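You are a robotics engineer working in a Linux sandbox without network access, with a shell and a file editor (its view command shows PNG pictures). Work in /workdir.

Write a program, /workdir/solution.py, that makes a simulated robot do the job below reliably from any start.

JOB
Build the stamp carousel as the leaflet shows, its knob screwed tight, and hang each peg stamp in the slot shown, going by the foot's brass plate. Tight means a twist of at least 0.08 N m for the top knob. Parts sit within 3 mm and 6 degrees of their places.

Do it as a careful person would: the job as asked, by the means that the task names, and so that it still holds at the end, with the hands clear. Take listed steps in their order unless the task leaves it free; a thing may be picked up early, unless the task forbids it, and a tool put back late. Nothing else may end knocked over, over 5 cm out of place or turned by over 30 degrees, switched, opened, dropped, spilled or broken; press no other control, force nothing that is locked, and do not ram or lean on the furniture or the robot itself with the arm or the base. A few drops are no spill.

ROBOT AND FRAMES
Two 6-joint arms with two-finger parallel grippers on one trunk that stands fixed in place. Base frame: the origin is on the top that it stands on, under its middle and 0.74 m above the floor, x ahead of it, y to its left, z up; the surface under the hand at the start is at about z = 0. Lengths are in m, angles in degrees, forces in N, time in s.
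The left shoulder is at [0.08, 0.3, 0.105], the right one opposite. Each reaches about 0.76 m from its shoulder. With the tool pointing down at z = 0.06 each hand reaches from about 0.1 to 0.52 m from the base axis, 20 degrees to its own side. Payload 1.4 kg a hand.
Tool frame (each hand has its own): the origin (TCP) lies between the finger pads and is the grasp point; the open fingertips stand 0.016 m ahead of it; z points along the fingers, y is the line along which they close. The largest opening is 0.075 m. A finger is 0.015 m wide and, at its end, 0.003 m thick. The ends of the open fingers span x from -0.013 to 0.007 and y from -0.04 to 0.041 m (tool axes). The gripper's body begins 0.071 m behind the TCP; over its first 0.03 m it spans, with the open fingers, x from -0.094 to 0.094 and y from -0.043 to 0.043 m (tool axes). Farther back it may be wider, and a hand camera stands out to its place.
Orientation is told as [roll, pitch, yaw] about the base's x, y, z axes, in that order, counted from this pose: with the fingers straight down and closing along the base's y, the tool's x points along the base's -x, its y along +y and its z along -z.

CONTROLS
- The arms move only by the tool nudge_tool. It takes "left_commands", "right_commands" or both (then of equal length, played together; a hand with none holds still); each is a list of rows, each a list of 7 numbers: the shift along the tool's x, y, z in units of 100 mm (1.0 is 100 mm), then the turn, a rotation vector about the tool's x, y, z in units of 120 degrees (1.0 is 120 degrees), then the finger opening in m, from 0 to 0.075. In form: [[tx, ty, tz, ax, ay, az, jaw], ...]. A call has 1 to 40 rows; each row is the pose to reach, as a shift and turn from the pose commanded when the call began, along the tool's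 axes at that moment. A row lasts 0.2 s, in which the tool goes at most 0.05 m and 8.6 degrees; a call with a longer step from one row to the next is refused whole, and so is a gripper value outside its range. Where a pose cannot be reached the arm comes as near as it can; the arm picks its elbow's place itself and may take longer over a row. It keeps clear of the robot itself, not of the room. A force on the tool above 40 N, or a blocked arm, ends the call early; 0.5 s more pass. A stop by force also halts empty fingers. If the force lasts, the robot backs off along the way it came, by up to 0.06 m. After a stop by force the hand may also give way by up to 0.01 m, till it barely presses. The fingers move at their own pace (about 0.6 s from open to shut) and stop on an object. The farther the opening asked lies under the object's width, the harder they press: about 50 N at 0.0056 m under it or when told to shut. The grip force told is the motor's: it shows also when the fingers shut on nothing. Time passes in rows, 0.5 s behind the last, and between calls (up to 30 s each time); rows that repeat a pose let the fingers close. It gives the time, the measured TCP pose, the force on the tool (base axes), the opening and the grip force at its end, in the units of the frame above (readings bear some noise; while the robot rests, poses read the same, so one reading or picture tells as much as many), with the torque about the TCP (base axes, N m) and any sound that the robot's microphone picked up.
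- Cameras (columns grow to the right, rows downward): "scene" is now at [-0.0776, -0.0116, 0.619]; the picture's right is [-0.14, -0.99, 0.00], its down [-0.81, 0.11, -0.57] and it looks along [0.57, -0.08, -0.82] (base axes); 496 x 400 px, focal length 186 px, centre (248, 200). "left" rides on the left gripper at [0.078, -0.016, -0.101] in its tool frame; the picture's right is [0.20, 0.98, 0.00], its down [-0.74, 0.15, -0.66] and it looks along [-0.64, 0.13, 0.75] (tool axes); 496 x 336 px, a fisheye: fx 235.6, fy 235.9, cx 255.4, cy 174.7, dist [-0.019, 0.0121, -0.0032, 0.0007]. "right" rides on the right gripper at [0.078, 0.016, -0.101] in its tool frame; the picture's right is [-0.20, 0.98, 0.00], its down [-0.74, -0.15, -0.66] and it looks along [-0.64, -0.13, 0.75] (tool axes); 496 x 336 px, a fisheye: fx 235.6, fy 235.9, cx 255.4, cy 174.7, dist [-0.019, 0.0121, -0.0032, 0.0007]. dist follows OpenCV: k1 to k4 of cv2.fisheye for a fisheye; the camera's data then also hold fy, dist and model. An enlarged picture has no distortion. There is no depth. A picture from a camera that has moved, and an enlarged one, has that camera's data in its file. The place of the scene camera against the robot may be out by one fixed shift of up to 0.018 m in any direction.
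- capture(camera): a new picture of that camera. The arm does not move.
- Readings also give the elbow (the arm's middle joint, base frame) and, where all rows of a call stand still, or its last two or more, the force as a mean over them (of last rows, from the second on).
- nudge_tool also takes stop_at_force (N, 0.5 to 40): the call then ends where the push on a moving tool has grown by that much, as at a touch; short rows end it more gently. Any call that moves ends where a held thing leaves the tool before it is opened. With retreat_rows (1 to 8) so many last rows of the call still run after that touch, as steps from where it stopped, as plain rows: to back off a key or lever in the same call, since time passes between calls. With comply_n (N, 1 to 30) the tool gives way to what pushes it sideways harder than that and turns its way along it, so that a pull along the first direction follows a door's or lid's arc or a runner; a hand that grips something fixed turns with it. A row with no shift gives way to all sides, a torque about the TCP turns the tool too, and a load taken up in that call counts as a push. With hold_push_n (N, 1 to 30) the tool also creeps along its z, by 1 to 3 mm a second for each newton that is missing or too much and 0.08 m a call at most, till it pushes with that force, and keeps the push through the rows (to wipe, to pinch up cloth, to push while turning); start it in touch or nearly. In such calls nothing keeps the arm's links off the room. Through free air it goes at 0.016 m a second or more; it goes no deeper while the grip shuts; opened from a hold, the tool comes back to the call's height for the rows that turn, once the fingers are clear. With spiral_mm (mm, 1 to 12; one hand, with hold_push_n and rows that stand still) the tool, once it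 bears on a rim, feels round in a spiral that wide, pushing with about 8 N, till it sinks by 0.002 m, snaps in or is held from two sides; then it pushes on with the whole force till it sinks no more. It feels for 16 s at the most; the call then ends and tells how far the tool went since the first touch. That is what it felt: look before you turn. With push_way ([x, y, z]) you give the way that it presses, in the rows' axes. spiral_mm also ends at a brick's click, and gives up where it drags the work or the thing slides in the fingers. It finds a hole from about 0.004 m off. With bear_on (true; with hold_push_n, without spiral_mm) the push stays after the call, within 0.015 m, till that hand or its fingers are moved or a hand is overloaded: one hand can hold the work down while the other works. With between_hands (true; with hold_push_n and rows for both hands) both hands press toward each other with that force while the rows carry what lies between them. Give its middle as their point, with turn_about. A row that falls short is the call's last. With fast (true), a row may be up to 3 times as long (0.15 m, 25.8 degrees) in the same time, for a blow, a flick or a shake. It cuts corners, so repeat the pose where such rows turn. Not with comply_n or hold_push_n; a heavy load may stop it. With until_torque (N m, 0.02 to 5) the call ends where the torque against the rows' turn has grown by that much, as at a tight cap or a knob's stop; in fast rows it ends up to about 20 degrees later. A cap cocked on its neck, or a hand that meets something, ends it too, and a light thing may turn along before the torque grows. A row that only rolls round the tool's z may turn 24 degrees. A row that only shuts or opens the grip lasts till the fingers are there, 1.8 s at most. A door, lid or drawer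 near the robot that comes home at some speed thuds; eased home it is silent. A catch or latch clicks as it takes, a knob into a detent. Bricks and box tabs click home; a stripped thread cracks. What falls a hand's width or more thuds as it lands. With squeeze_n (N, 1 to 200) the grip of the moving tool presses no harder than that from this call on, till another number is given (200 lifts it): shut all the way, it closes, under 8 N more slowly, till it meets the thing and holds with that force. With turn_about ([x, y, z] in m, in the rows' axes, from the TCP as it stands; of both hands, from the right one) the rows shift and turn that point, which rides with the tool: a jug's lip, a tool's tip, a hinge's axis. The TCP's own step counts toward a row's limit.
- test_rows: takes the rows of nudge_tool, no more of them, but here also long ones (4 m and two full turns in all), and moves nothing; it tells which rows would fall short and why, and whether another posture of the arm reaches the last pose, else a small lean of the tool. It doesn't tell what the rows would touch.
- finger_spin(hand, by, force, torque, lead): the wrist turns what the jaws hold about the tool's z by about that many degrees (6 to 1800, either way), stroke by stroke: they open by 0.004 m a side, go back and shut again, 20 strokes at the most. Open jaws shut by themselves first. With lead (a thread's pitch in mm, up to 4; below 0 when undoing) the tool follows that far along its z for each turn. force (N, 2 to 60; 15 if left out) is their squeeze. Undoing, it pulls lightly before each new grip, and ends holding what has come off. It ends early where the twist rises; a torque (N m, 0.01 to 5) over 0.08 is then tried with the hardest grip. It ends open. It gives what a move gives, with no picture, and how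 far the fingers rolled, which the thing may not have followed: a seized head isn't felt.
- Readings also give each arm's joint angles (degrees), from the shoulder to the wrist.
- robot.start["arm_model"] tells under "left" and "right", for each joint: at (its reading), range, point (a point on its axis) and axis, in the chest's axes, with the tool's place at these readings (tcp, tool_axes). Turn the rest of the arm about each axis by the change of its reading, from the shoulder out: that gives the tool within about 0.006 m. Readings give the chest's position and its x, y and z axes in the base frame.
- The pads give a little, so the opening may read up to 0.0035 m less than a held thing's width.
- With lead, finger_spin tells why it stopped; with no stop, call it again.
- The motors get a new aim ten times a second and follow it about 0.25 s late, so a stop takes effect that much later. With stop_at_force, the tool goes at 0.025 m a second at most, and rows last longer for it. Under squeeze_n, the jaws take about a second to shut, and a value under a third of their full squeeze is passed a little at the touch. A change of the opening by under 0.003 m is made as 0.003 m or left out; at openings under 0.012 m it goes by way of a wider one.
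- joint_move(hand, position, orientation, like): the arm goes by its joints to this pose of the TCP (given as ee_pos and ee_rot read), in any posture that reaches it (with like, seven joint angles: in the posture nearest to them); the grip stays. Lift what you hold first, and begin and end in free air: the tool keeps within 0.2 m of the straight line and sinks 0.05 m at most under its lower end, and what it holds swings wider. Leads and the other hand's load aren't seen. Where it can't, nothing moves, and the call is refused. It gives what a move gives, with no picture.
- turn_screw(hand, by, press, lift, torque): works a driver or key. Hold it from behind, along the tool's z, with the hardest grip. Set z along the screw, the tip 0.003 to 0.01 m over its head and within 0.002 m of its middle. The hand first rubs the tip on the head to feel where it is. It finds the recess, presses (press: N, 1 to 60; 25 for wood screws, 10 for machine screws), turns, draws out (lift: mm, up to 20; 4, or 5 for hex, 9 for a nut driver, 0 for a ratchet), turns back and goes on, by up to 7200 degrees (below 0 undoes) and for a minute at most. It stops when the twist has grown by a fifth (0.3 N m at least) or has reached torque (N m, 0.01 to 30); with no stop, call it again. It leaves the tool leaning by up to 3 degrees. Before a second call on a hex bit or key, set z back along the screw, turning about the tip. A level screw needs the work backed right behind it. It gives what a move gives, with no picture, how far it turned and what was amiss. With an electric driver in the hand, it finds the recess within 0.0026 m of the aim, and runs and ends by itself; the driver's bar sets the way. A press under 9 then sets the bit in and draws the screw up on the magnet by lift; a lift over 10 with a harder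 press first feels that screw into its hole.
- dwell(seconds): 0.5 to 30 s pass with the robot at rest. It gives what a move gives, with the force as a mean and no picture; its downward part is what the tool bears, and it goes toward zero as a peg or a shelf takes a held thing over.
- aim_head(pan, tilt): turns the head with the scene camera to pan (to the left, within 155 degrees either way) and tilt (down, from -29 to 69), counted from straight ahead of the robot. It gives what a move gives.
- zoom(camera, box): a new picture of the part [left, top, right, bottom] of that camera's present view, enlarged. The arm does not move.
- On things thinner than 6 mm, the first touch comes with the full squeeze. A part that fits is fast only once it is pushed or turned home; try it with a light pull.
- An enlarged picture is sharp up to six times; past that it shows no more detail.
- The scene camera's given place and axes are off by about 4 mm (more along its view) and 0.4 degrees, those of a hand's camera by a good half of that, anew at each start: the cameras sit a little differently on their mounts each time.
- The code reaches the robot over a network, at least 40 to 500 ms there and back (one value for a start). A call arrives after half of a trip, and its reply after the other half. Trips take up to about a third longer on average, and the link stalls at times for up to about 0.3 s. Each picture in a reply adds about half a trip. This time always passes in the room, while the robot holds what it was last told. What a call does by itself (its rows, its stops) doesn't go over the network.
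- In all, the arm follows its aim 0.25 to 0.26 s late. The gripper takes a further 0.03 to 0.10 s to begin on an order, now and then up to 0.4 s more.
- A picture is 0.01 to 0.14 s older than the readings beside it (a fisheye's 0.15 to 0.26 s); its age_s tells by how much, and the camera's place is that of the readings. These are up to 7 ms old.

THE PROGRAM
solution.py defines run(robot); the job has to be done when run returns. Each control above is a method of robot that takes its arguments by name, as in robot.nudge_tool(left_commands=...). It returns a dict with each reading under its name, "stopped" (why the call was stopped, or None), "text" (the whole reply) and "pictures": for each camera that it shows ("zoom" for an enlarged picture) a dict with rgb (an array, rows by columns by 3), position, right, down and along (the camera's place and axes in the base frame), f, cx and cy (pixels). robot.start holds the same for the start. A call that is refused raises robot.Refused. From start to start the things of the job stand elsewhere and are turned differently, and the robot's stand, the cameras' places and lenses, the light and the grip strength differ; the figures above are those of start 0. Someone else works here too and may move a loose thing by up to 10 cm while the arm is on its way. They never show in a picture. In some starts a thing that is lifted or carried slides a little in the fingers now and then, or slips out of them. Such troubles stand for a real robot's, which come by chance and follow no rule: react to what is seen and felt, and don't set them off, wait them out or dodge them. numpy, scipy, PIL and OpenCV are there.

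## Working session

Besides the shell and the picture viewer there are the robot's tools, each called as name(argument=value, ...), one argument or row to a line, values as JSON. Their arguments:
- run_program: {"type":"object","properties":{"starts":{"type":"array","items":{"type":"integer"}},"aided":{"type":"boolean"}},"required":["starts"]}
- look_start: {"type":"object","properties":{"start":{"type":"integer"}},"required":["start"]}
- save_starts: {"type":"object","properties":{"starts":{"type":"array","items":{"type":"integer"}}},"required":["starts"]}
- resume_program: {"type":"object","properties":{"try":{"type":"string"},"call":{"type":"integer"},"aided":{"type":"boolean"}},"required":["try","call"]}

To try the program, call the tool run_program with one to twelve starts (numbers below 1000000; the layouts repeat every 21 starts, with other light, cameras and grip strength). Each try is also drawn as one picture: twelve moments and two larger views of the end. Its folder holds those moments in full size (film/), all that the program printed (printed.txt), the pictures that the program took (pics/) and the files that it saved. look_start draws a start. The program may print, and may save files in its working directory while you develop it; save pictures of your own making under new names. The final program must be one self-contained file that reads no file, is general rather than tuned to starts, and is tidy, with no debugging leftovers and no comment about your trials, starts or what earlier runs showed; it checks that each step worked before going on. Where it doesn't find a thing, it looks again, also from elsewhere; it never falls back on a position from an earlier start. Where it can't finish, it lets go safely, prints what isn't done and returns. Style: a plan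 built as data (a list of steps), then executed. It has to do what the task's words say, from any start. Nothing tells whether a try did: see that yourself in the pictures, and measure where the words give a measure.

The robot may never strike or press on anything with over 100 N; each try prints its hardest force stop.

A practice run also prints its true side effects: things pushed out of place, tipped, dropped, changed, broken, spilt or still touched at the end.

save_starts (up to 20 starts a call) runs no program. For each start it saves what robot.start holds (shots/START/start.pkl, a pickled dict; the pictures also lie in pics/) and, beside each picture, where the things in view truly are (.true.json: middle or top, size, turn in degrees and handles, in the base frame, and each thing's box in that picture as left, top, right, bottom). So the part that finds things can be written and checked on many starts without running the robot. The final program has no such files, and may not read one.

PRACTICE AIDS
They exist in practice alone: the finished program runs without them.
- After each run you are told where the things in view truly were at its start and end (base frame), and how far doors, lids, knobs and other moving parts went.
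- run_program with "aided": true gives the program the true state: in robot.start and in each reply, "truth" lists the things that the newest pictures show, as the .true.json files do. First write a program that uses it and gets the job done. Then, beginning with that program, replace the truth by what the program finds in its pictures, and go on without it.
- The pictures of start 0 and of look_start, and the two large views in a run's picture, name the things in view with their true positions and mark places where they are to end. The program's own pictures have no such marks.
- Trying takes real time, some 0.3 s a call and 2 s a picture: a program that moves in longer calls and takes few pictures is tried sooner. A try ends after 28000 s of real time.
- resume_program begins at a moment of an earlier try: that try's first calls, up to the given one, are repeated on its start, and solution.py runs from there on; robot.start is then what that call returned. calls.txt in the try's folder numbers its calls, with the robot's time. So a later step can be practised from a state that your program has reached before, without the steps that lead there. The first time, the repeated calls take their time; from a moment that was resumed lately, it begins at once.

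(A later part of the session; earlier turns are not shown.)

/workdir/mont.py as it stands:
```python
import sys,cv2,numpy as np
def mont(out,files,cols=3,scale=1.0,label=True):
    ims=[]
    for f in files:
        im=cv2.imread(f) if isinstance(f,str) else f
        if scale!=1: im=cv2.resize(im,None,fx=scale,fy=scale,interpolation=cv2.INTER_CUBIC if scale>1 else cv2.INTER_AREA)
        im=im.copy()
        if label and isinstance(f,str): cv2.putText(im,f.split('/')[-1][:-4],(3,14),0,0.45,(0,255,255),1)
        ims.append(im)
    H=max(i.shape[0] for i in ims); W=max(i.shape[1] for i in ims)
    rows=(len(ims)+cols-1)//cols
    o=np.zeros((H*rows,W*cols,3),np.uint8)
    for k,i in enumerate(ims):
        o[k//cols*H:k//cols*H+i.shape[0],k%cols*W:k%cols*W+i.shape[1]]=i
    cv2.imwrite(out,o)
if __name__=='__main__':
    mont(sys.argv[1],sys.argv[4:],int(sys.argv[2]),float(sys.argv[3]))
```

View /workdir/pics/a.png

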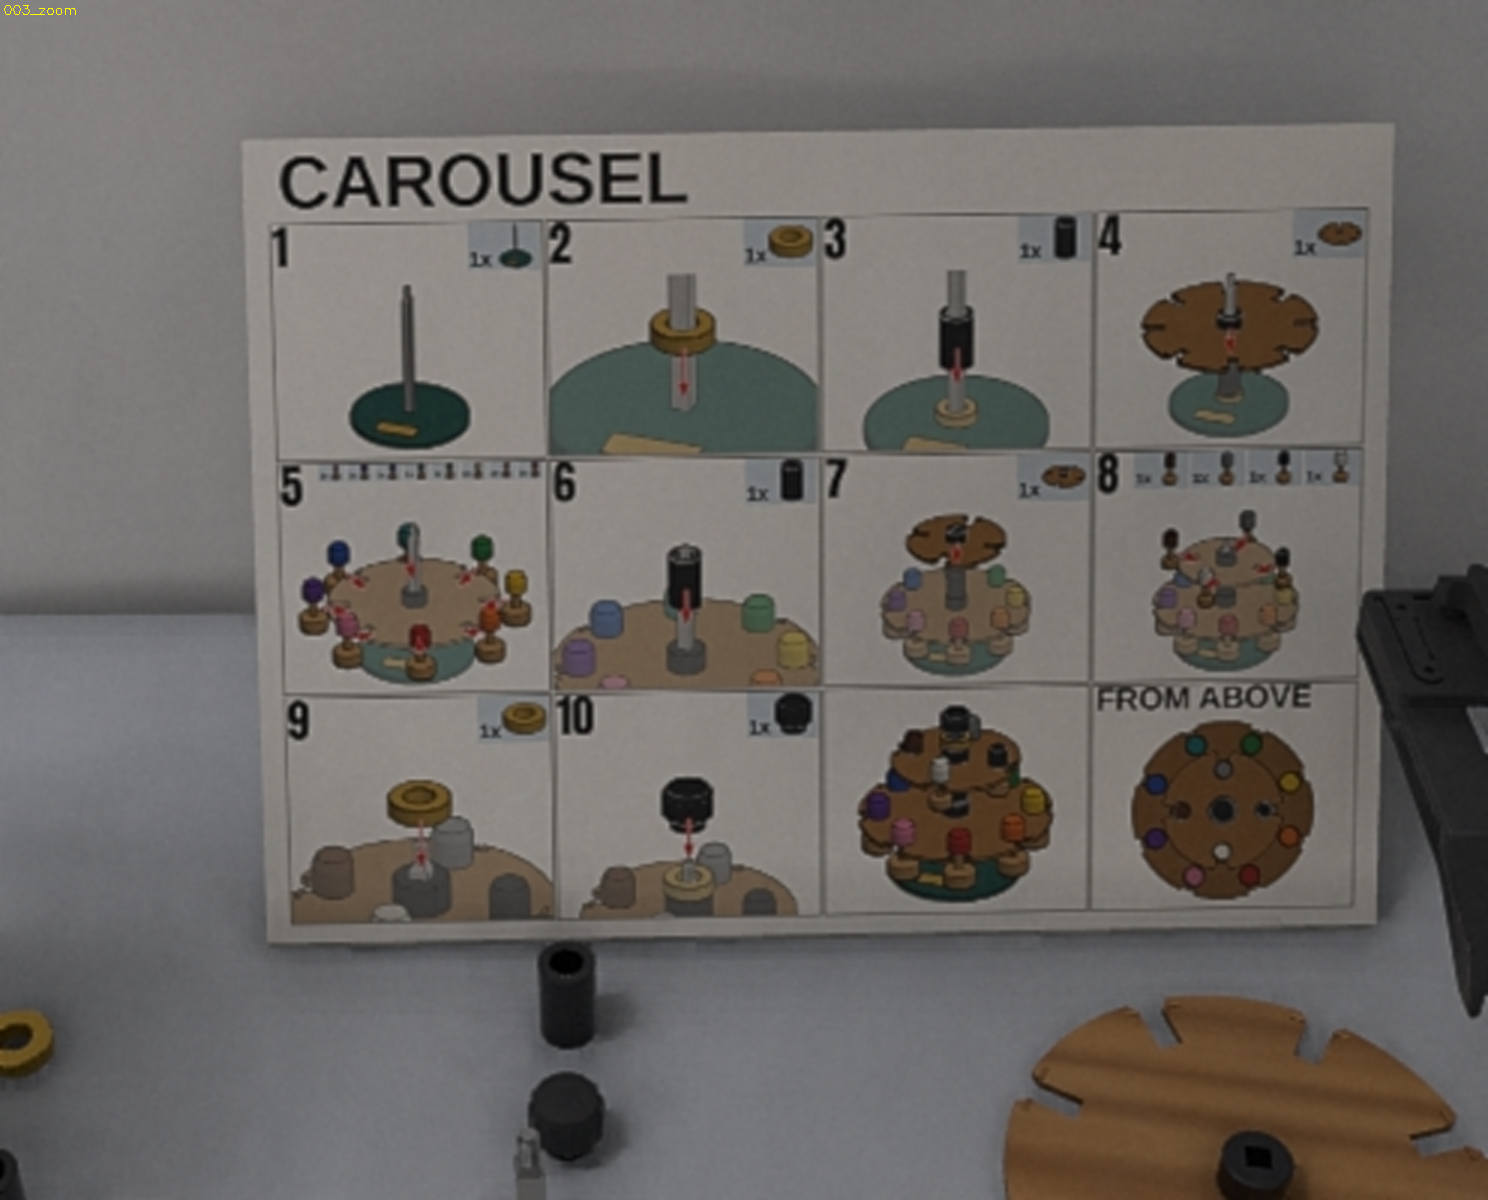

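View /workdir/pics/b.png

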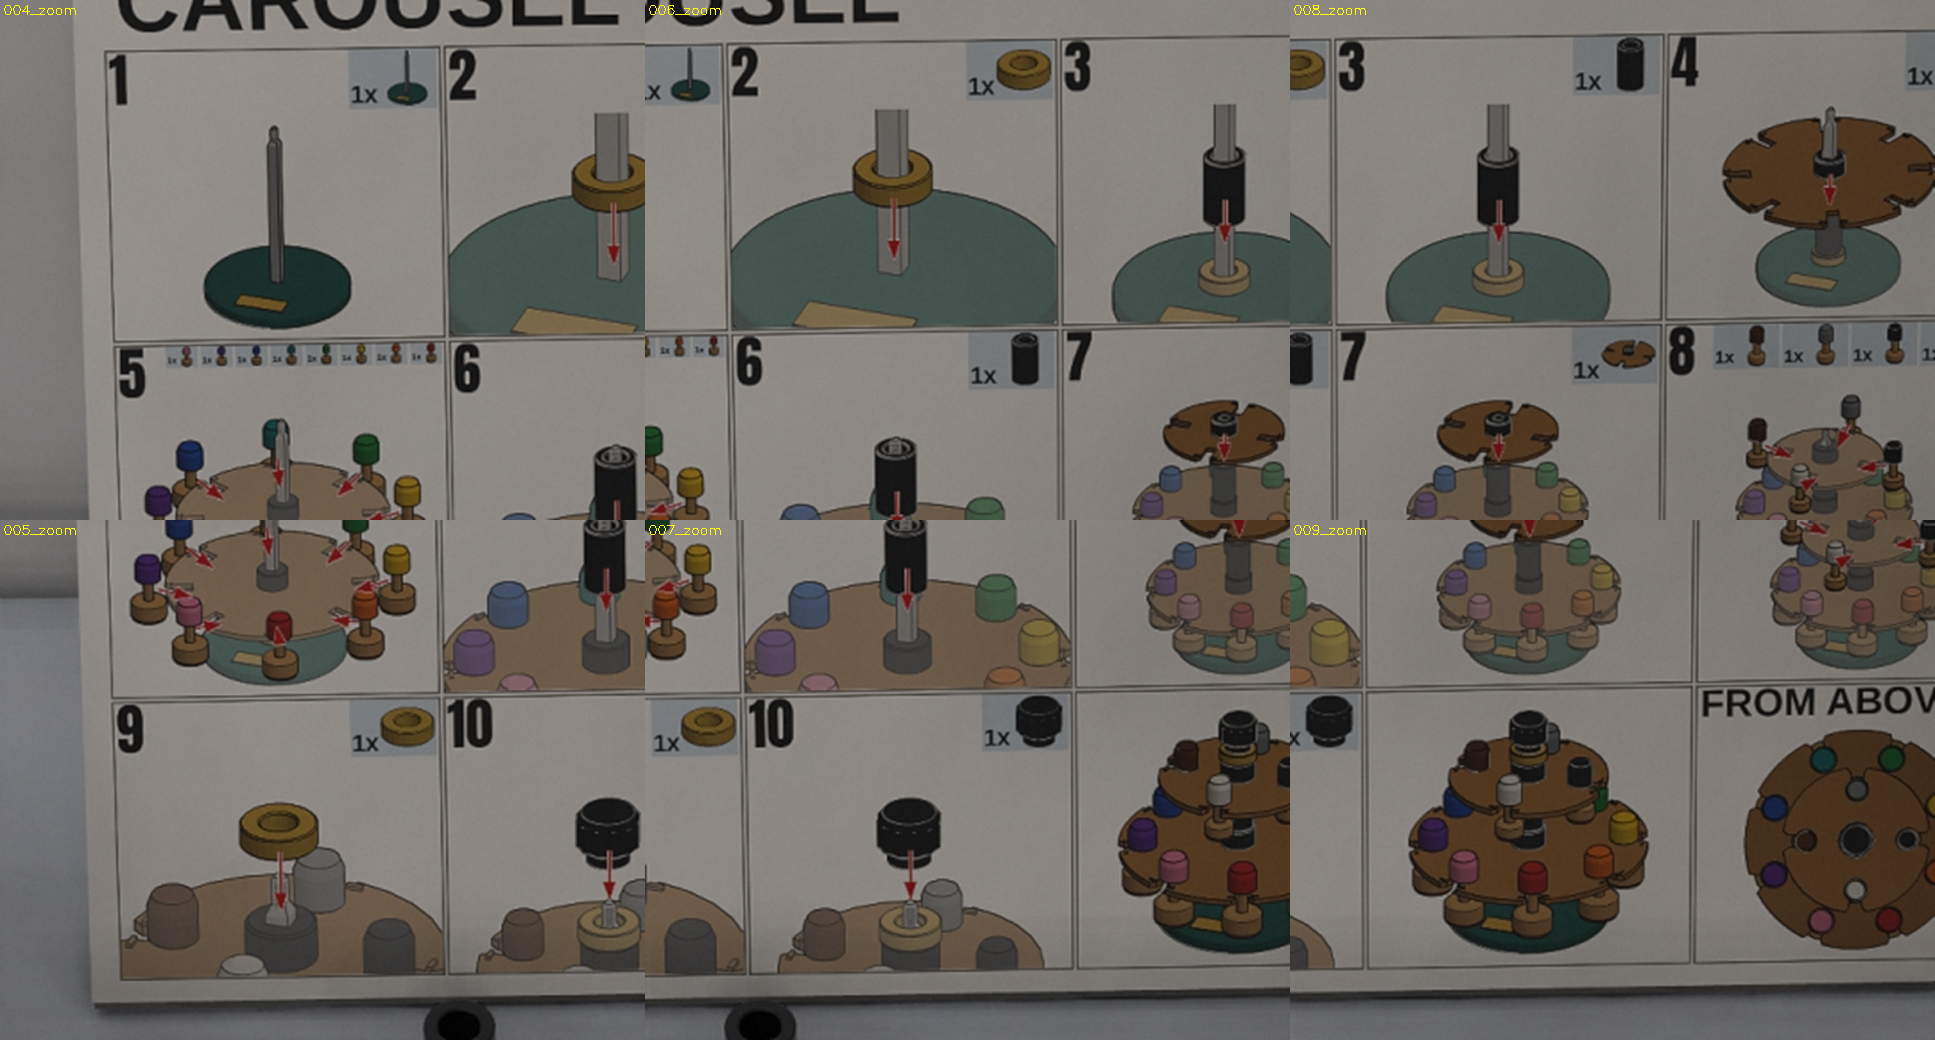

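View /workdir/pics/c.png

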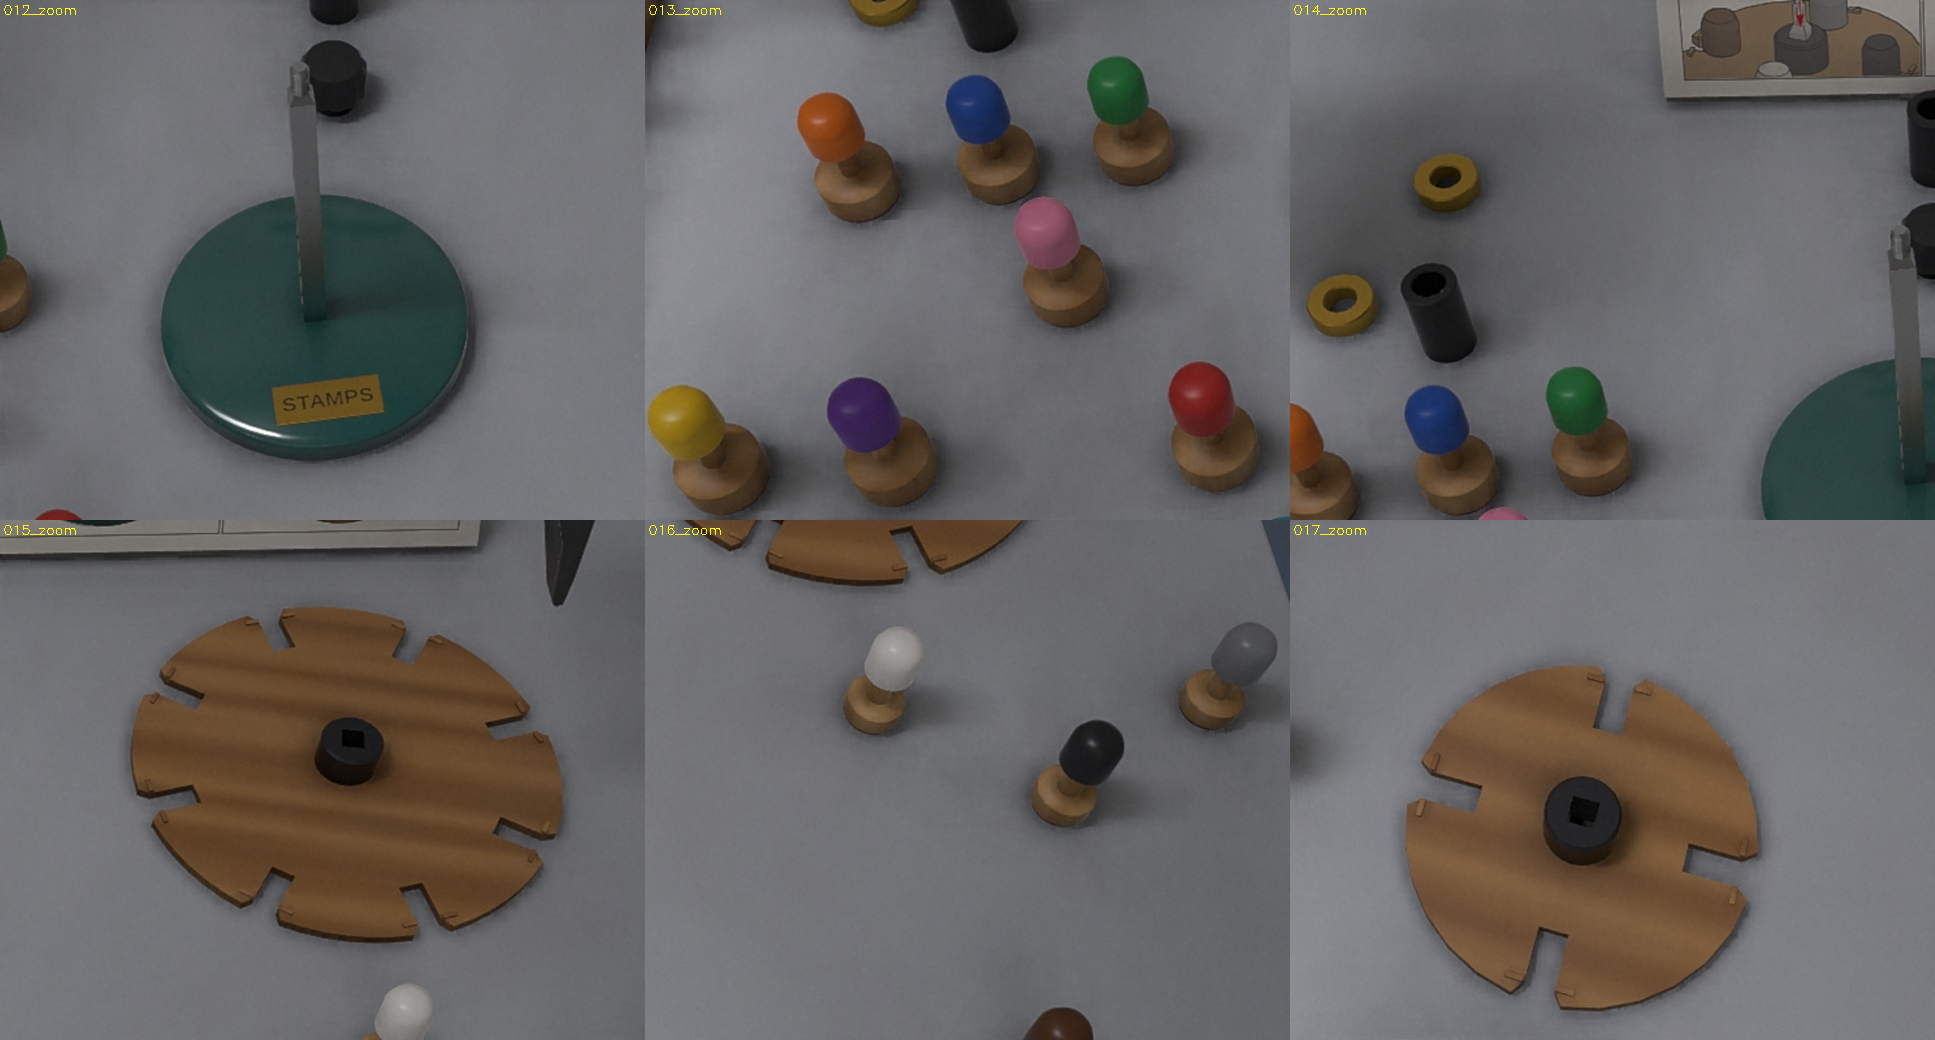

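```bash
cd /workdir && cat > solution.py <<'E'
import numpy as np, cv2
def proj(p, P):
    d=np.array(P)-p['position']
    z=d@p['along']
    return np.array([p['cx']+p['f']*(d@p['right'])/z, p['cy']+p['f']*(d@p['down'])/z])
def run(robot):
    r=robot.aim_head(pan=0,tilt=45)
    print(r.keys())
    r=robot.capture(camera='scene')
    p=r['pictures']['scene']
    def z(P,w):
        w=w*p['f']/255
        c=proj(p,P); h=w*400/496
        r=robot.zoom(camera='scene',box=[c[0]-w/2,c[1]-h/2,c[0]+w/2,c[1]+h/2])
        print({k:(v if k!='rgb' else v.shape) for k,v in r['pictures']['zoom'].items()})
        print([t['name'] for t in r['truth']])
    z([0.6,-0.08,0.12],170)
    z([0.57,-0.17,0.04],83)
    z([0.3,0.0,0.0],300)
E
```

```text
(no output)
```

run_program(
  starts=[0,2,3,4,5,6],
  aided=true,
)

```text
start 0: the program ran to its end; ended at 3 s after 5 calls; force stops 0; side effects: none; picture: runs/004_start0/film.png
truly, at the start (base frame, m): carousel foot middle [0.327, 0.029, 0.073], turned -89.0 degrees; brass collar middle [0.494, 0.284, 0.004], turned -178.0 degrees; spindle sleeve middle [0.445, 0.148, 0.018], turned -152.0 degrees; large slotted wheel middle [0.417, -0.214, 0.009], turned -84.0 degrees; spindle sleeve middle [0.414, 0.102, 0.018], turned 164.0 degrees; small slotted wheel middle [0.175, -0.101, 0.009], turned -64.0 degrees; brass collar middle [0.399, 0.263, 0.004], turned -164.0 degrees; large red peg stamp middle [0.181, 0.091, 0.027], turned -163.0 degrees; large orange peg stamp middle [0.335, 0.23, 0.027], turned -166.0 degrees; large yellow peg stamp middle [0.191, 0.216, 0.027], turned -179.0 degrees; large green peg stamp middle [0.34, 0.122, 0.027], turned -167.0 degrees; large teal peg stamp middle [0.273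, 0.153, 0.027], turned -179.0 degrees; large blue peg stamp middle [0.352, 0.177, 0.027], turned 171.0 degrees; large purple peg stamp middle [0.275, 0.259, 0.027], turned 169.0 degrees; large pink peg stamp middle [0.33, 0.279, 0.027], turned 178.0 degrees; small white peg stamp middle [0.286, -0.186, 0.024], turned 172.0 degrees
truly, at the end (base frame, m): carousel foot middle [0.327, 0.029, 0.073], turned -89.0 degrees; brass collar middle [0.494, 0.284, 0.004], turned -178.0 degrees; spindle sleeve middle [0.445, 0.148, 0.018], turned -152.0 degrees; large slotted wheel middle [0.417, -0.214, 0.009], turned -84.0 degrees; spindle sleeve middle [0.414, 0.102, 0.018], turned 164.0 degrees; small slotted wheel middle [0.175, -0.101, 0.009], turned -64.0 degrees; brass collar middle [0.399, 0.263, 0.004], turned -164.0 degrees; large red peg stamp middle [0.181, 0.091, 0.027], turned -163.0 degrees; large orange peg stamp middle [0.335, 0.23, 0.027], turned -166.0 degrees; large yellow peg stamp middle [0.191, 0.216, 0.027], turned -179.0 degrees; large green peg stamp middle [0.34, 0.122, 0.027], turned -167.0 degrees; large teal peg stamp middle [0.273, 0.153, 0.027], turned -179.0 degrees; large blue peg stamp middle [0.352, 0.177, 0.027], turned 171.0 degrees; large purple peg stamp middle [0.275, 0.259, 0.027], turned 169.0 degrees; large pink peg stamp middle [0.33, 0.279, 0.027], turned 178.0 degrees; small white peg stamp middle [0.286, -0.186, 0.024], turned 172.0 degrees
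dict_keys(['stopped', 'text', 'clock', 'left_ee_pos', 'left_ee_rot', 'left_wrist_force', 'left_torque', 'left_grip_width', 'left_finger_force', 'left_joint angles', 'left_elbow', 'right_ee_pos', 'right_ee_rot', 'right_wrist_force', 'right_torque', 'right_grip_width', 'right_finger_force', 'right_joint angles', 'right_elbow', 'chest position', 'chest axes', 'head pan, tilt', 'truth', 'pictures'])
{'position': array([-6.510e-02, -2.000e-04,  6.344e-01]), 'right': array([-0.0014, -1.    ,  0.    ]), 'down': array([-0.7078,  0.001 , -0.7064]), 'along': array([ 0.7064, -0.001 , -0.7078]), 'f': 743.9, 'cx': 177.7, 'cy': 295.8, 'age_s': 0.04, 'rgb': (400, 496, 3)}
['carousel foot', 'brass collar', 'spindle sleeve', 'large slotted wheel', 'spindle sleeve', 'small slotted wheel', 'brass collar', 'large red peg stamp', 'large orange peg stamp', 'large yellow peg stamp', 'large green peg stamp', 'large teal peg stamp', 'large blue peg stamp', 'large purple peg stamp', 'large pink peg stamp', 'small white peg stamp']
{'position': array([-6.510e-02, -2.000e-04,  6.344e-01]), 'right': array([-0.0014, -1.    ,  0.    ]), 'down': array([-0.7078,  0.001 , -0.7064]), 'along': array([ 0.7064, -0.001 , -0.7078]), 'f': 1524.3, 'cx': -48.1, 'cy': 251.9, 'age_s': 0.03, 'rgb': (400, 496, 3)}
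['carousel foot', 'brass collar', 'spindle sleeve', 'large slotted wheel', 'spindle sleeve', 'small slotted wheel', 'brass collar', 'large red peg stamp', 'large orange peg stamp', 'large yellow peg stamp', 'large green peg stamp', 'large teal peg stamp', 'large blue peg stamp', 'large purple peg stamp', 'large pink peg stamp', 'small white peg stamp']
{'position': array([-6.510e-02, -2.000e-04,  6.344e-01]), 'right': array([-0.0014, -1.    ,  0.    ]), 'down': array([-0.7078,  0.001 , -0.7064]), 'along': array([ 0.7064, -0.001 , -0.7078]), 'f': 421.6, 'cx': 248.5, 'cy': 86.9, 'age_s': 0.021, 'rgb': (400, 496, 3)}
['carousel foot', 'brass collar', 'spindle sleeve', 'large slotted wheel', 'spindle sleeve', 'small slotted wheel', 'brass collar', 'large red peg stamp', 'large orange peg stamp', 'large yellow peg stamp', 'large green peg stamp', 'large teal peg stamp', 'large blue peg stamp', 'large purple peg stamp', 'large pink peg stamp', 'small white peg stamp']

start 2: the program ran to its end; ended at 2 s after 5 calls; force stops 0; side effects: none; picture: runs/004_start2/film.png
truly, at the start (base frame, m): carousel foot middle [0.349, 0.012, 0.073], turned -84.0 degrees; brass collar middle [0.488, 0.283, 0.004], turned 179.0 degrees; spindle sleeve middle [0.485, 0.1, 0.018], turned 168.0 degrees; large slotted wheel middle [0.405, -0.22, 0.009], turned -91.0 degrees; spindle sleeve middle [0.441, 0.042, 0.018], turned -170.0 degrees; small slotted wheel middle [0.144, -0.004, 0.009], turned -114.0 degrees; brass collar middle [0.407, 0.212, 0.004], turned 171.0 degrees; large red peg stamp middle [0.223, 0.12, 0.027], turned -170.0 degrees; large orange peg stamp middle [0.378, 0.269, 0.027], turned 166.0 degrees; large yellow peg stamp middle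 [0.261, 0.288, 0.027], turned 149.0 degrees; large green peg stamp middle [0.329, 0.134, 0.027], turned -163.0 degrees; large teal peg stamp middle [0.278, 0.166, 0.027], turned -177.0 degrees; large blue peg stamp middle [0.319, 0.225, 0.027], turned 157.0 degrees; large purple peg stamp middle [0.159, 0.129, 0.027], turned -149.0 degrees; large pink peg stamp middle [0.319, 0.304, 0.027], turned 176.0 degrees; small white peg stamp middle [0.271, -0.231, 0.024], turned 159.0 degrees
truly, at the end (base frame, m): carousel foot middle [0.349, 0.012, 0.073], turned -84.0 degrees; brass collar middle [0.488, 0.283, 0.004], turned 179.0 degrees; spindle sleeve middle [0.485, 0.1, 0.018], turned 168.0 degrees; large slotted wheel middle [0.405, -0.22, 0.009], turned -91.0 degrees; spindle sleeve middle [0.441, 0.042, 0.018], turned -170.0 degrees; small slotted wheel middle [0.144, -0.004, 0.009], turned -114.0 degrees; brass collar middle [0.407, 0.212, 0.004], turned 171.0 degrees; large red peg stamp middle [0.223, 0.12, 0.027], turned -170.0 degrees; large orange peg stamp middle [0.378, 0.269, 0.027], turned 166.0 degrees; large yellow peg stamp middle [0.261, 0.288, 0.027], turned 149.0 degrees; large green peg stamp middle [0.329, 0.134, 0.027], turned -163.0 degrees; large teal peg stamp middle [0.278, 0.166, 0.027], turned -177.0 degrees; large blue peg stamp middle [0.319, 0.225, 0.027], turned 157.0 degrees; large purple peg stamp middle [0.159, 0.129, 0.027], turned -149.0 degrees; large pink peg stamp middle [0.319, 0.304, 0.027], turned 176.0 degrees; small white peg stamp middle [0.271, -0.231, 0.024], turned 159.0 degrees
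dict_keys(['stopped', 'text', 'clock', 'left_ee_pos', 'left_ee_rot', 'left_wrist_force', 'left_torque', 'left_grip_width', 'left_finger_force', 'left_joint angles', 'left_elbow', 'right_ee_pos', 'right_ee_rot', 'right_wrist_force', 'right_torque', 'right_grip_width', 'right_finger_force', 'right_joint angles', 'right_elbow', 'chest position', 'chest axes', 'head pan, tilt', 'truth', 'pictures'])
{'position': array([-6.520e-02,  1.000e-04,  6.343e-01]), 'right': array([ 0.0014, -1.    ,  0.    ]), 'down': array([-0.7084, -0.001 , -0.7058]), 'along': array([ 0.7058,  0.001 , -0.7084]), 'f': 743.7, 'cx': 175.8, 'cy': 296.5, 'age_s': 0.029, 'rgb': (400, 496, 3)}
['carousel foot', 'brass collar', 'spindle sleeve', 'large slotted wheel', 'spindle sleeve', 'small slotted wheel', 'brass collar', 'large red peg stamp', 'large orange peg stamp', 'large yellow peg stamp', 'large green peg stamp', 'large teal peg stamp', 'large blue peg stamp', 'large purple peg stamp', 'large pink peg stamp', 'small white peg stamp']
{'position': array([-6.520e-02,  1.000e-04,  6.343e-01]), 'right': array([ 0.0014, -1.    ,  0.    ]), 'down': array([-0.7084, -0.001 , -0.7058]), 'along': array([ 0.7058,  0.001 , -0.7084]), 'f': 1524.3, 'cx': -51.9, 'cy': 253.4, 'age_s': 0.042, 'rgb': (400, 496, 3)}
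['carousel foot', 'brass collar', 'spindle sleeve', 'large slotted wheel', 'spindle sleeve', 'small slotted wheel', 'brass collar', 'large red peg stamp', 'large orange peg stamp', 'large yellow peg stamp', 'large green peg stamp', 'large teal peg stamp', 'large blue peg stamp', 'large purple peg stamp', 'large pink peg stamp', 'small white peg stamp']
{'position': array([-6.520e-02,  1.000e-04,  6.343e-01]), 'right': array([ 0.0014, -1.    ,  0.    ]), 'down': array([-0.7084, -0.001 , -0.7058]), 'along': array([ 0.7058,  0.001 , -0.7084]), 'f': 421.6, 'cx': 247.6, 'cy': 87.4, 'age_s': 0.045, 'rgb': (400, 496, 3)}
['carousel foot', 'brass collar', 'spindle sleeve', 'large slotted wheel', 'spindle sleeve', 'small slotted wheel', 'brass collar', 'large red peg stamp', 'large orange peg stamp', 'large yellow peg stamp', 'large green peg stamp', 'large teal peg stamp', 'large blue peg stamp', 'large purple peg stamp', 'large pink peg stamp', 'small white peg stamp']

start 3: the program ran to its end; ended at 3 s after 5 calls; force stops 0; side effects: none; picture: runs/004_start3/film.png
truly, at the start (base frame, m): carousel foot middle [0.34, 0.037, 0.073], turned -91.0 degrees; brass collar middle [0.497, 0.301, 0.004], turned 155.0 degrees; spindle sleeve middle [0.415, 0.201, 0.018], turned -160.0 degrees; large slotted wheel middle [0.419, -0.228, 0.009], turned -90.0 degrees; spindle sleeve middle [0.498, 0.11, 0.018], turned 154.0 degrees; small slotted wheel middle [0.171, 0.001, 0.009], turned -73.0 degrees; brass collar middle [0.467, 0.173, 0.004], turned -169.0 degrees; large red peg stamp middle [0.167, 0.112, 0.027], turned -165.0 degrees; large orange peg stamp middle [0.265, 0.173, 0.027], turned 179.0 degrees; large yellow peg stamp middle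 [0.223, 0.298, 0.027], turned 163.0 degrees; large green peg stamp middle [0.445, 0.014, 0.027], turned 171.0 degrees; large teal peg stamp middle [0.218, 0.132, 0.027], turned 168.0 degrees; large blue peg stamp middle [0.364, 0.224, 0.027], turned 164.0 degrees; large purple peg stamp middle [0.356, 0.133, 0.027], turned 176.0 degrees; large pink peg stamp middle [0.427, 0.278, 0.027], turned -177.0 degrees; small white peg stamp middle [0.25, -0.161, 0.024], turned -174.0 degrees
truly, at the end (base frame, m): carousel foot middle [0.34, 0.037, 0.073], turned -91.0 degrees; brass collar middle [0.497, 0.301, 0.004], turned 155.0 degrees; spindle sleeve middle [0.415, 0.201, 0.018], turned -160.0 degrees; large slotted wheel middle [0.419, -0.228, 0.009], turned -90.0 degrees; spindle sleeve middle [0.498, 0.11, 0.018], turned 154.0 degrees; small slotted wheel middle [0.171, 0.001, 0.009], turned -73.0 degrees; brass collar middle [0.467, 0.173, 0.004], turned -169.0 degrees; large red peg stamp middle [0.167, 0.112, 0.027], turned -165.0 degrees; large orange peg stamp middle [0.265, 0.173, 0.027], turned 179.0 degrees; large yellow peg stamp middle [0.223, 0.298, 0.027], turned 163.0 degrees; large green peg stamp middle [0.445, 0.014, 0.027], turned 171.0 degrees; large teal peg stamp middle [0.218, 0.132, 0.027], turned 168.0 degrees; large blue peg stamp middle [0.364, 0.224, 0.027], turned 164.0 degrees; large purple peg stamp middle [0.356, 0.133, 0.027], turned 176.0 degrees; large pink peg stamp middle [0.427, 0.278, 0.027], turned -177.0 degrees; small white peg stamp middle [0.25, -0.161, 0.024], turned -174.0 degrees
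dict_keys(['stopped', 'text', 'clock', 'left_ee_pos', 'left_ee_rot', 'left_wrist_force', 'left_torque', 'left_grip_width', 'left_finger_force', 'left_joint angles', 'left_elbow', 'right_ee_pos', 'right_ee_rot', 'right_wrist_force', 'right_torque', 'right_grip_width', 'right_finger_force', 'right_joint angles', 'right_elbow', 'chest position', 'chest axes', 'head pan, tilt', 'truth', 'pictures'])
{'position': array([-0.0651,  0.    ,  0.6344]), 'right': array([ 1.e-04, -1.e+00,  0.e+00]), 'down': array([-7.073e-01, -1.000e-04, -7.069e-01]), 'along': array([ 7.069e-01,  1.000e-04, -7.073e-01]), 'f': 744.0, 'cx': 176.7, 'cy': 295.3, 'age_s': 0.066, 'rgb': (400, 496, 3)}
['carousel foot', 'brass collar', 'spindle sleeve', 'large slotted wheel', 'spindle sleeve', 'small slotted wheel', 'brass collar', 'large red peg stamp', 'large orange peg stamp', 'large yellow peg stamp', 'large green peg stamp', 'large teal peg stamp', 'large blue peg stamp', 'large purple peg stamp', 'large pink peg stamp', 'small white peg stamp']
{'position': array([-0.0651,  0.    ,  0.6344]), 'right': array([ 1.e-04, -1.e+00,  0.e+00]), 'down': array([-7.073e-01, -1.000e-04, -7.069e-01]), 'along': array([ 7.069e-01,  1.000e-04, -7.073e-01]), 'f': 1523.1, 'cx': -49.9, 'cy': 251.0, 'age_s': 0.081, 'rgb': (400, 496, 3)}
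['carousel foot', 'brass collar', 'spindle sleeve', 'large slotted wheel', 'spindle sleeve', 'small slotted wheel', 'brass collar', 'large red peg stamp', 'large orange peg stamp', 'large yellow peg stamp', 'large green peg stamp', 'large teal peg stamp', 'large blue peg stamp', 'large purple peg stamp', 'large pink peg stamp', 'small white peg stamp']
{'position': array([-0.0651,  0.    ,  0.6344]), 'right': array([ 1.e-04, -1.e+00,  0.e+00]), 'down': array([-7.073e-01, -1.000e-04, -7.069e-01]), 'along': array([ 7.069e-01,  1.000e-04, -7.073e-01]), 'f': 421.5, 'cx': 248.0, 'cy': 86.5, 'age_s': 0.087, 'rgb': (400, 496, 3)}
['carousel foot', 'brass collar', 'spindle sleeve', 'large slotted wheel', 'spindle sleeve', 'small slotted wheel', 'brass collar', 'large red peg stamp', 'large orange peg stamp', 'large yellow peg stamp', 'large green peg stamp', 'large teal peg stamp', 'large blue peg stamp', 'large purple peg stamp', 'large pink peg stamp', 'small white peg stamp']

start 4: the program ran to its end; ended at 2 s after 5 calls; force stops 0; side effects: none; picture: runs/004_start4/film.png
truly, at the start (base frame, m): carousel foot middle [0.325, 0.025, 0.073], turned -86.0 degrees; brass collar middle [0.478, 0.172, 0.004], turned 171.0 degrees; spindle sleeve middle [0.371, 0.136, 0.018], turned -178.0 degrees; large slotted wheel middle [0.42, -0.197, 0.009], turned -90.0 degrees; spindle sleeve middle [0.499, -0.027, 0.018], turned -145.0 degrees; small slotted wheel middle [0.162, -0.057, 0.009], turned -119.0 degrees; brass collar middle [0.444, 0.233, 0.004], turned 150.0 degrees; large red peg stamp middle [0.212, 0.076, 0.027], turned 154.0 degrees; large orange peg stamp middle [0.208, 0.14, 0.027], turned 165.0 degrees; large yellow peg stamp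 middle [0.207, 0.255, 0.027], turned -155.0 degrees; large green peg stamp middle [0.462, 0.049, 0.027], turned 146.0 degrees; large teal peg stamp middle [0.264, 0.149, 0.027], turned -176.0 degrees; large blue peg stamp middle [0.356, 0.192, 0.027], turned 179.0 degrees; large purple peg stamp middle [0.284, 0.214, 0.027], turned 147.0 degrees; large pink peg stamp middle [0.335, 0.29, 0.027], turned 161.0 degrees; small white peg stamp middle [0.249, -0.161, 0.024], turned -156.0 degrees
truly, at the end (base frame, m): carousel foot middle [0.325, 0.025, 0.073], turned -86.0 degrees; brass collar middle [0.478, 0.172, 0.004], turned 171.0 degrees; spindle sleeve middle [0.371, 0.136, 0.018], turned -178.0 degrees; large slotted wheel middle [0.42, -0.197, 0.009], turned -90.0 degrees; spindle sleeve middle [0.499, -0.027, 0.018], turned -145.0 degrees; small slotted wheel middle [0.162, -0.057, 0.009], turned -119.0 degrees; brass collar middle [0.444, 0.233, 0.004], turned 150.0 degrees; large red peg stamp middle [0.212, 0.076, 0.027], turned 154.0 degrees; large orange peg stamp middle [0.208, 0.14, 0.027], turned 165.0 degrees; large yellow peg stamp middle [0.207, 0.255, 0.027], turned -155.0 degrees; large green peg stamp middle [0.462, 0.049, 0.027], turned 146.0 degrees; large teal peg stamp middle [0.264, 0.149, 0.027], turned -176.0 degrees; large blue peg stamp middle [0.356, 0.192, 0.027], turned 179.0 degrees; large purple peg stamp middle [0.284, 0.214, 0.027], turned 147.0 degrees; large pink peg stamp middle [0.335, 0.29, 0.027], turned 161.0 degrees; small white peg stamp middle [0.249, -0.161, 0.024], turned -156.0 degrees
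dict_keys(['stopped', 'text', 'clock', 'left_ee_pos', 'left_ee_rot', 'left_wrist_force', 'left_torque', 'left_grip_width', 'left_finger_force', 'left_joint angles', 'left_elbow', 'right_ee_pos', 'right_ee_rot', 'right_wrist_force', 'right_torque', 'right_grip_width', 'right_finger_force', 'right_joint angles', 'right_elbow', 'chest position', 'chest axes', 'head pan, tilt', 'truth', 'pictures'])
{'position': array([-6.520e-02, -1.000e-04,  6.343e-01]), 'right': array([-4.e-04, -1.e+00,  0.e+00]), 'down': array([-7.081e-01,  3.000e-04, -7.061e-01]), 'along': array([ 7.061e-01, -3.000e-04, -7.081e-01]), 'f': 744.0, 'cx': 177.1, 'cy': 296.3, 'age_s': 0.039, 'rgb': (400, 496, 3)}
['carousel foot', 'brass collar', 'spindle sleeve', 'large slotted wheel', 'spindle sleeve', 'small slotted wheel', 'brass collar', 'large red peg stamp', 'large orange peg stamp', 'large yellow peg stamp', 'large green peg stamp', 'large teal peg stamp', 'large blue peg stamp', 'large purple peg stamp', 'large pink peg stamp', 'small white peg stamp']
{'position': array([-6.520e-02, -1.000e-04,  6.343e-01]), 'right': array([-4.e-04, -1.e+00,  0.e+00]), 'down': array([-7.081e-01,  3.000e-04, -7.061e-01]), 'along': array([ 7.061e-01, -3.000e-04, -7.081e-01]), 'f': 1523.3, 'cx': -49.2, 'cy': 253.0, 'age_s': 0.03, 'rgb': (400, 496, 3)}
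['carousel foot', 'brass collar', 'spindle sleeve', 'large slotted wheel', 'spindle sleeve', 'small slotted wheel', 'brass collar', 'large red peg stamp', 'large orange peg stamp', 'large yellow peg stamp', 'large green peg stamp', 'large teal peg stamp', 'large blue peg stamp', 'large purple peg stamp', 'large pink peg stamp', 'small white peg stamp']
{'position': array([-6.520e-02, -1.000e-04,  6.343e-01]), 'right': array([-4.e-04, -1.e+00,  0.e+00]), 'down': array([-7.081e-01,  3.000e-04, -7.061e-01]), 'along': array([ 7.061e-01, -3.000e-04, -7.081e-01]), 'f': 421.7, 'cx': 248.1, 'cy': 87.1, 'age_s': 0.03, 'rgb': (400, 496, 3)}
['carousel foot', 'brass collar', 'spindle sleeve', 'large slotted wheel', 'spindle sleeve', 'small slotted wheel', 'brass collar', 'large red peg stamp', 'large orange peg stamp', 'large yellow peg stamp', 'large green peg stamp', 'large teal peg stamp', 'large blue peg stamp', 'large purple peg stamp', 'large pink peg stamp', 'small white peg stamp']

start 5: the program ran to its end; ended at 2 s after 5 calls; force stops 0; side effects: none; picture: runs/004_start5/film.png
truly, at the start (base frame, m): carousel foot middle [0.326, 0.022, 0.073], turned -84.0 degrees; brass collar middle [0.461, 0.22, 0.004], turned -179.0 degrees; spindle sleeve middle [0.427, 0.17, 0.018], turned 175.0 degrees; large slotted wheel middle [0.425, -0.188, 0.009], turned -95.0 degrees; spindle sleeve middle [0.492, 0.007, 0.018], turned 157.0 degrees; small slotted wheel middle [0.167, -0.051, 0.009], turned -99.0 degrees; brass collar middle [0.391, 0.243, 0.004], turned -146.0 degrees; large red peg stamp middle [0.204, 0.071, 0.027], turned 145.0 degrees; large orange peg stamp middle [0.259, 0.191, 0.027], turned -153.0 degrees; large yellow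 peg stamp middle [0.171, 0.176, 0.027], turned -177.0 degrees; large green peg stamp middle [0.344, 0.125, 0.027], turned -174.0 degrees; large teal peg stamp middle [0.249, 0.14, 0.027], turned -176.0 degrees; large blue peg stamp middle [0.338, 0.232, 0.027], turned 160.0 degrees; large purple peg stamp middle [0.341, 0.179, 0.027], turned -161.0 degrees; large pink peg stamp middle [0.229, 0.298, 0.027], turned 155.0 degrees; small white peg stamp middle [0.218, -0.151, 0.024], turned -172.0 degrees
truly, at the end (base frame, m): carousel foot middle [0.326, 0.022, 0.073], turned -84.0 degrees; brass collar middle [0.461, 0.22, 0.004], turned -179.0 degrees; spindle sleeve middle [0.427, 0.17, 0.018], turned 175.0 degrees; large slotted wheel middle [0.425, -0.188, 0.009], turned -95.0 degrees; spindle sleeve middle [0.492, 0.007, 0.018], turned 157.0 degrees; small slotted wheel middle [0.167, -0.051, 0.009], turned -99.0 degrees; brass collar middle [0.391, 0.243, 0.004], turned -146.0 degrees; large red peg stamp middle [0.204, 0.071, 0.027], turned 145.0 degrees; large orange peg stamp middle [0.259, 0.191, 0.027], turned -153.0 degrees; large yellow peg stamp middle [0.171, 0.176, 0.027], turned -177.0 degrees; large green peg stamp middle [0.344, 0.125, 0.027], turned -174.0 degrees; large teal peg stamp middle [0.249, 0.14, 0.027], turned -176.0 degrees; large blue peg stamp middle [0.338, 0.232, 0.027], turned 160.0 degrees; large purple peg stamp middle [0.341, 0.179, 0.027], turned -161.0 degrees; large pink peg stamp middle [0.229, 0.298, 0.027], turned 155.0 degrees; small white peg stamp middle [0.218, -0.151, 0.024], turned -172.0 degrees
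dict_keys(['stopped', 'text', 'clock', 'left_ee_pos', 'left_ee_rot', 'left_wrist_force', 'left_torque', 'left_grip_width', 'left_finger_force', 'left_joint angles', 'left_elbow', 'right_ee_pos', 'right_ee_rot', 'right_wrist_force', 'right_torque', 'right_grip_width', 'right_finger_force', 'right_joint angles', 'right_elbow', 'chest position', 'chest axes', 'head pan, tilt', 'truth', 'pictures'])
{'position': array([-0.065 , -0.    ,  0.6346]), 'right': array([ 3.e-04, -1.e+00,  0.e+00]), 'down': array([-7.060e-01, -2.000e-04, -7.082e-01]), 'along': array([ 7.082e-01,  2.000e-04, -7.060e-01]), 'f': 743.9, 'cx': 176.5, 'cy': 293.6, 'age_s': 0.026, 'rgb': (400, 496, 3)}
['carousel foot', 'brass collar', 'spindle sleeve', 'large slotted wheel', 'spindle sleeve', 'small slotted wheel', 'brass collar', 'large red peg stamp', 'large orange peg stamp', 'large yellow peg stamp', 'large green peg stamp', 'large teal peg stamp', 'large blue peg stamp', 'large purple peg stamp', 'large pink peg stamp', 'small white peg stamp']
{'position': array([-0.065 , -0.    ,  0.6346]), 'right': array([ 3.e-04, -1.e+00,  0.e+00]), 'down': array([-7.060e-01, -2.000e-04, -7.082e-01]), 'along': array([ 7.082e-01,  2.000e-04, -7.060e-01]), 'f': 1522.7, 'cx': -50.0, 'cy': 247.6, 'age_s': 0.04, 'rgb': (400, 496, 3)}
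['carousel foot', 'brass collar', 'spindle sleeve', 'large slotted wheel', 'spindle sleeve', 'small slotted wheel', 'brass collar', 'large red peg stamp', 'large orange peg stamp', 'large yellow peg stamp', 'large green peg stamp', 'large teal peg stamp', 'large blue peg stamp', 'large purple peg stamp', 'large pink peg stamp', 'small white peg stamp']
{'position': array([-0.065 , -0.    ,  0.6346]), 'right': array([ 3.e-04, -1.e+00,  0.e+00]), 'down': array([-7.060e-01, -2.000e-04, -7.082e-01]), 'along': array([ 7.082e-01,  2.000e-04, -7.060e-01]), 'f': 421.7, 'cx': 247.9, 'cy': 85.5, 'age_s': 0.043, 'rgb': (400, 496, 3)}
['carousel foot', 'brass collar', 'spindle sleeve', 'large slotted wheel', 'spindle sleeve', 'small slotted wheel', 'brass collar', 'large red peg stamp', 'large orange peg stamp', 'large yellow peg stamp', 'large green peg stamp', 'large teal peg stamp', 'large blue peg stamp', 'large purple peg stamp', 'large pink peg stamp', 'small white peg stamp']

start 6: the program ran to its end; ended at 2 s after 5 calls; force stops 0; side effects: none; picture: runs/004_start6/film.png
truly, at the start (base frame, m): carousel foot middle [0.32, 0.022, 0.073], turned -101.0 degrees; brass collar middle [0.462, 0.242, 0.004], turned -169.0 degrees; spindle sleeve middle [0.436, 0.138, 0.018], turned 166.0 degrees; large slotted wheel middle [0.414, -0.198, 0.009], turned -87.0 degrees; spindle sleeve middle [0.497, 0.005, 0.018], turned 162.0 degrees; small slotted wheel middle [0.156, 0.004, 0.009], turned -77.0 degrees; brass collar middle [0.397, 0.262, 0.004], turned 173.0 degrees; large red peg stamp middle [0.253, 0.18, 0.027], turned -150.0 degrees; large orange peg stamp middle [0.389, 0.215, 0.027], turned -175.0 degrees; large yellow peg stamp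 middle [0.199, 0.257, 0.027], turned -151.0 degrees; large green peg stamp middle [0.346, 0.122, 0.027], turned 167.0 degrees; large teal peg stamp middle [0.196, 0.11, 0.027], turned -171.0 degrees; large blue peg stamp middle [0.332, 0.189, 0.027], turned -143.0 degrees; large purple peg stamp middle [0.145, 0.135, 0.027], turned 164.0 degrees; large pink peg stamp middle [0.286, 0.28, 0.027], turned -163.0 degrees; small white peg stamp middle [0.168, -0.197, 0.024], turned 163.0 degrees
truly, at the end (base frame, m): carousel foot middle [0.32, 0.022, 0.073], turned -101.0 degrees; brass collar middle [0.462, 0.242, 0.004], turned -169.0 degrees; spindle sleeve middle [0.436, 0.138, 0.018], turned 166.0 degrees; large slotted wheel middle [0.414, -0.198, 0.009], turned -87.0 degrees; spindle sleeve middle [0.497, 0.005, 0.018], turned 162.0 degrees; small slotted wheel middle [0.156, 0.004, 0.009], turned -77.0 degrees; brass collar middle [0.397, 0.262, 0.004], turned 173.0 degrees; large red peg stamp middle [0.253, 0.18, 0.027], turned -150.0 degrees; large orange peg stamp middle [0.389, 0.215, 0.027], turned -175.0 degrees; large yellow peg stamp middle [0.199, 0.257, 0.027], turned -151.0 degrees; large green peg stamp middle [0.346, 0.122, 0.027], turned 167.0 degrees; large teal peg stamp middle [0.196, 0.11, 0.027], turned -171.0 degrees; large blue peg stamp middle [0.332, 0.189, 0.027], turned -143.0 degrees; large purple peg stamp middle [0.145, 0.135, 0.027], turned 164.0 degrees; large pink peg stamp middle [0.286, 0.28, 0.027], turned -163.0 degrees; small white peg stamp middle [0.168, -0.197, 0.024], turned 163.0 degrees
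dict_keys(['stopped', 'text', 'clock', 'left_ee_pos', 'left_ee_rot', 'left_wrist_force', 'left_torque', 'left_grip_width', 'left_finger_force', 'left_joint angles', 'left_elbow', 'right_ee_pos', 'right_ee_rot', 'right_wrist_force', 'right_torque', 'right_grip_width', 'right_finger_force', 'right_joint angles', 'right_elbow', 'chest position', 'chest axes', 'head pan, tilt', 'truth', 'pictures'])
{'position': array([-0.065 , -0.    ,  0.6346]), 'right': array([-6.e-04, -1.e+00,  0.e+00]), 'down': array([-7.064e-01,  5.000e-04, -7.078e-01]), 'along': array([ 7.078e-01, -5.000e-04, -7.064e-01]), 'f': 744.0, 'cx': 176.9, 'cy': 294.2, 'age_s': 0.119, 'rgb': (400, 496, 3)}
['carousel foot', 'brass collar', 'spindle sleeve', 'large slotted wheel', 'spindle sleeve', 'small slotted wheel', 'brass collar', 'large red peg stamp', 'large orange peg stamp', 'large yellow peg stamp', 'large green peg stamp', 'large teal peg stamp', 'large blue peg stamp', 'large purple peg stamp', 'large pink peg stamp', 'small white peg stamp']
{'position': array([-0.065 , -0.    ,  0.6346]), 'right': array([-6.e-04, -1.e+00,  0.e+00]), 'down': array([-7.064e-01,  5.000e-04, -7.078e-01]), 'along': array([ 7.078e-01, -5.000e-04, -7.064e-01]), 'f': 1523.6, 'cx': -49.0, 'cy': 248.5, 'age_s': 0.129, 'rgb': (400, 496, 3)}
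['carousel foot', 'brass collar', 'spindle sleeve', 'large slotted wheel', 'spindle sleeve', 'small slotted wheel', 'brass collar', 'large red peg stamp', 'large orange peg stamp', 'large yellow peg stamp', 'large green peg stamp', 'large teal peg stamp', 'large blue peg stamp', 'large purple peg stamp', 'large pink peg stamp', 'small white peg stamp']
{'position': array([-0.065 , -0.    ,  0.6346]), 'right': array([-6.e-04, -1.e+00,  0.e+00]), 'down': array([-7.064e-01,  5.000e-04, -7.078e-01]), 'along': array([ 7.078e-01, -5.000e-04, -7.064e-01]), 'f': 421.6, 'cx': 248.1, 'cy': 85.8, 'age_s': 0.126, 'rgb': (400, 496, 3)}
['carousel foot', 'brass collar', 'spindle sleeve', 'large slotted wheel', 'spindle sleeve', 'small slotted wheel', 'brass collar', 'large red peg stamp', 'large orange peg stamp', 'large yellow peg stamp', 'large green peg stamp', 'large teal peg stamp', 'large blue peg stamp', 'large purple peg stamp', 'large pink peg stamp', 'small white peg stamp']
```

```bash
cd /workdir; ls runs
```

```text
002_start1
003_start1
004_start0
004_start2
004_start3
004_start4
004_start5
004_start6
```

```bash
cd /workdir && python3 mont.py pics/a.png 3 1.1 runs/004_start*/pics/004_zoom.png;  python3 mont.py pics/b.png 3 1.2 runs/004_start*/pics/005_zoom.png
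```

```text
(no output)
```

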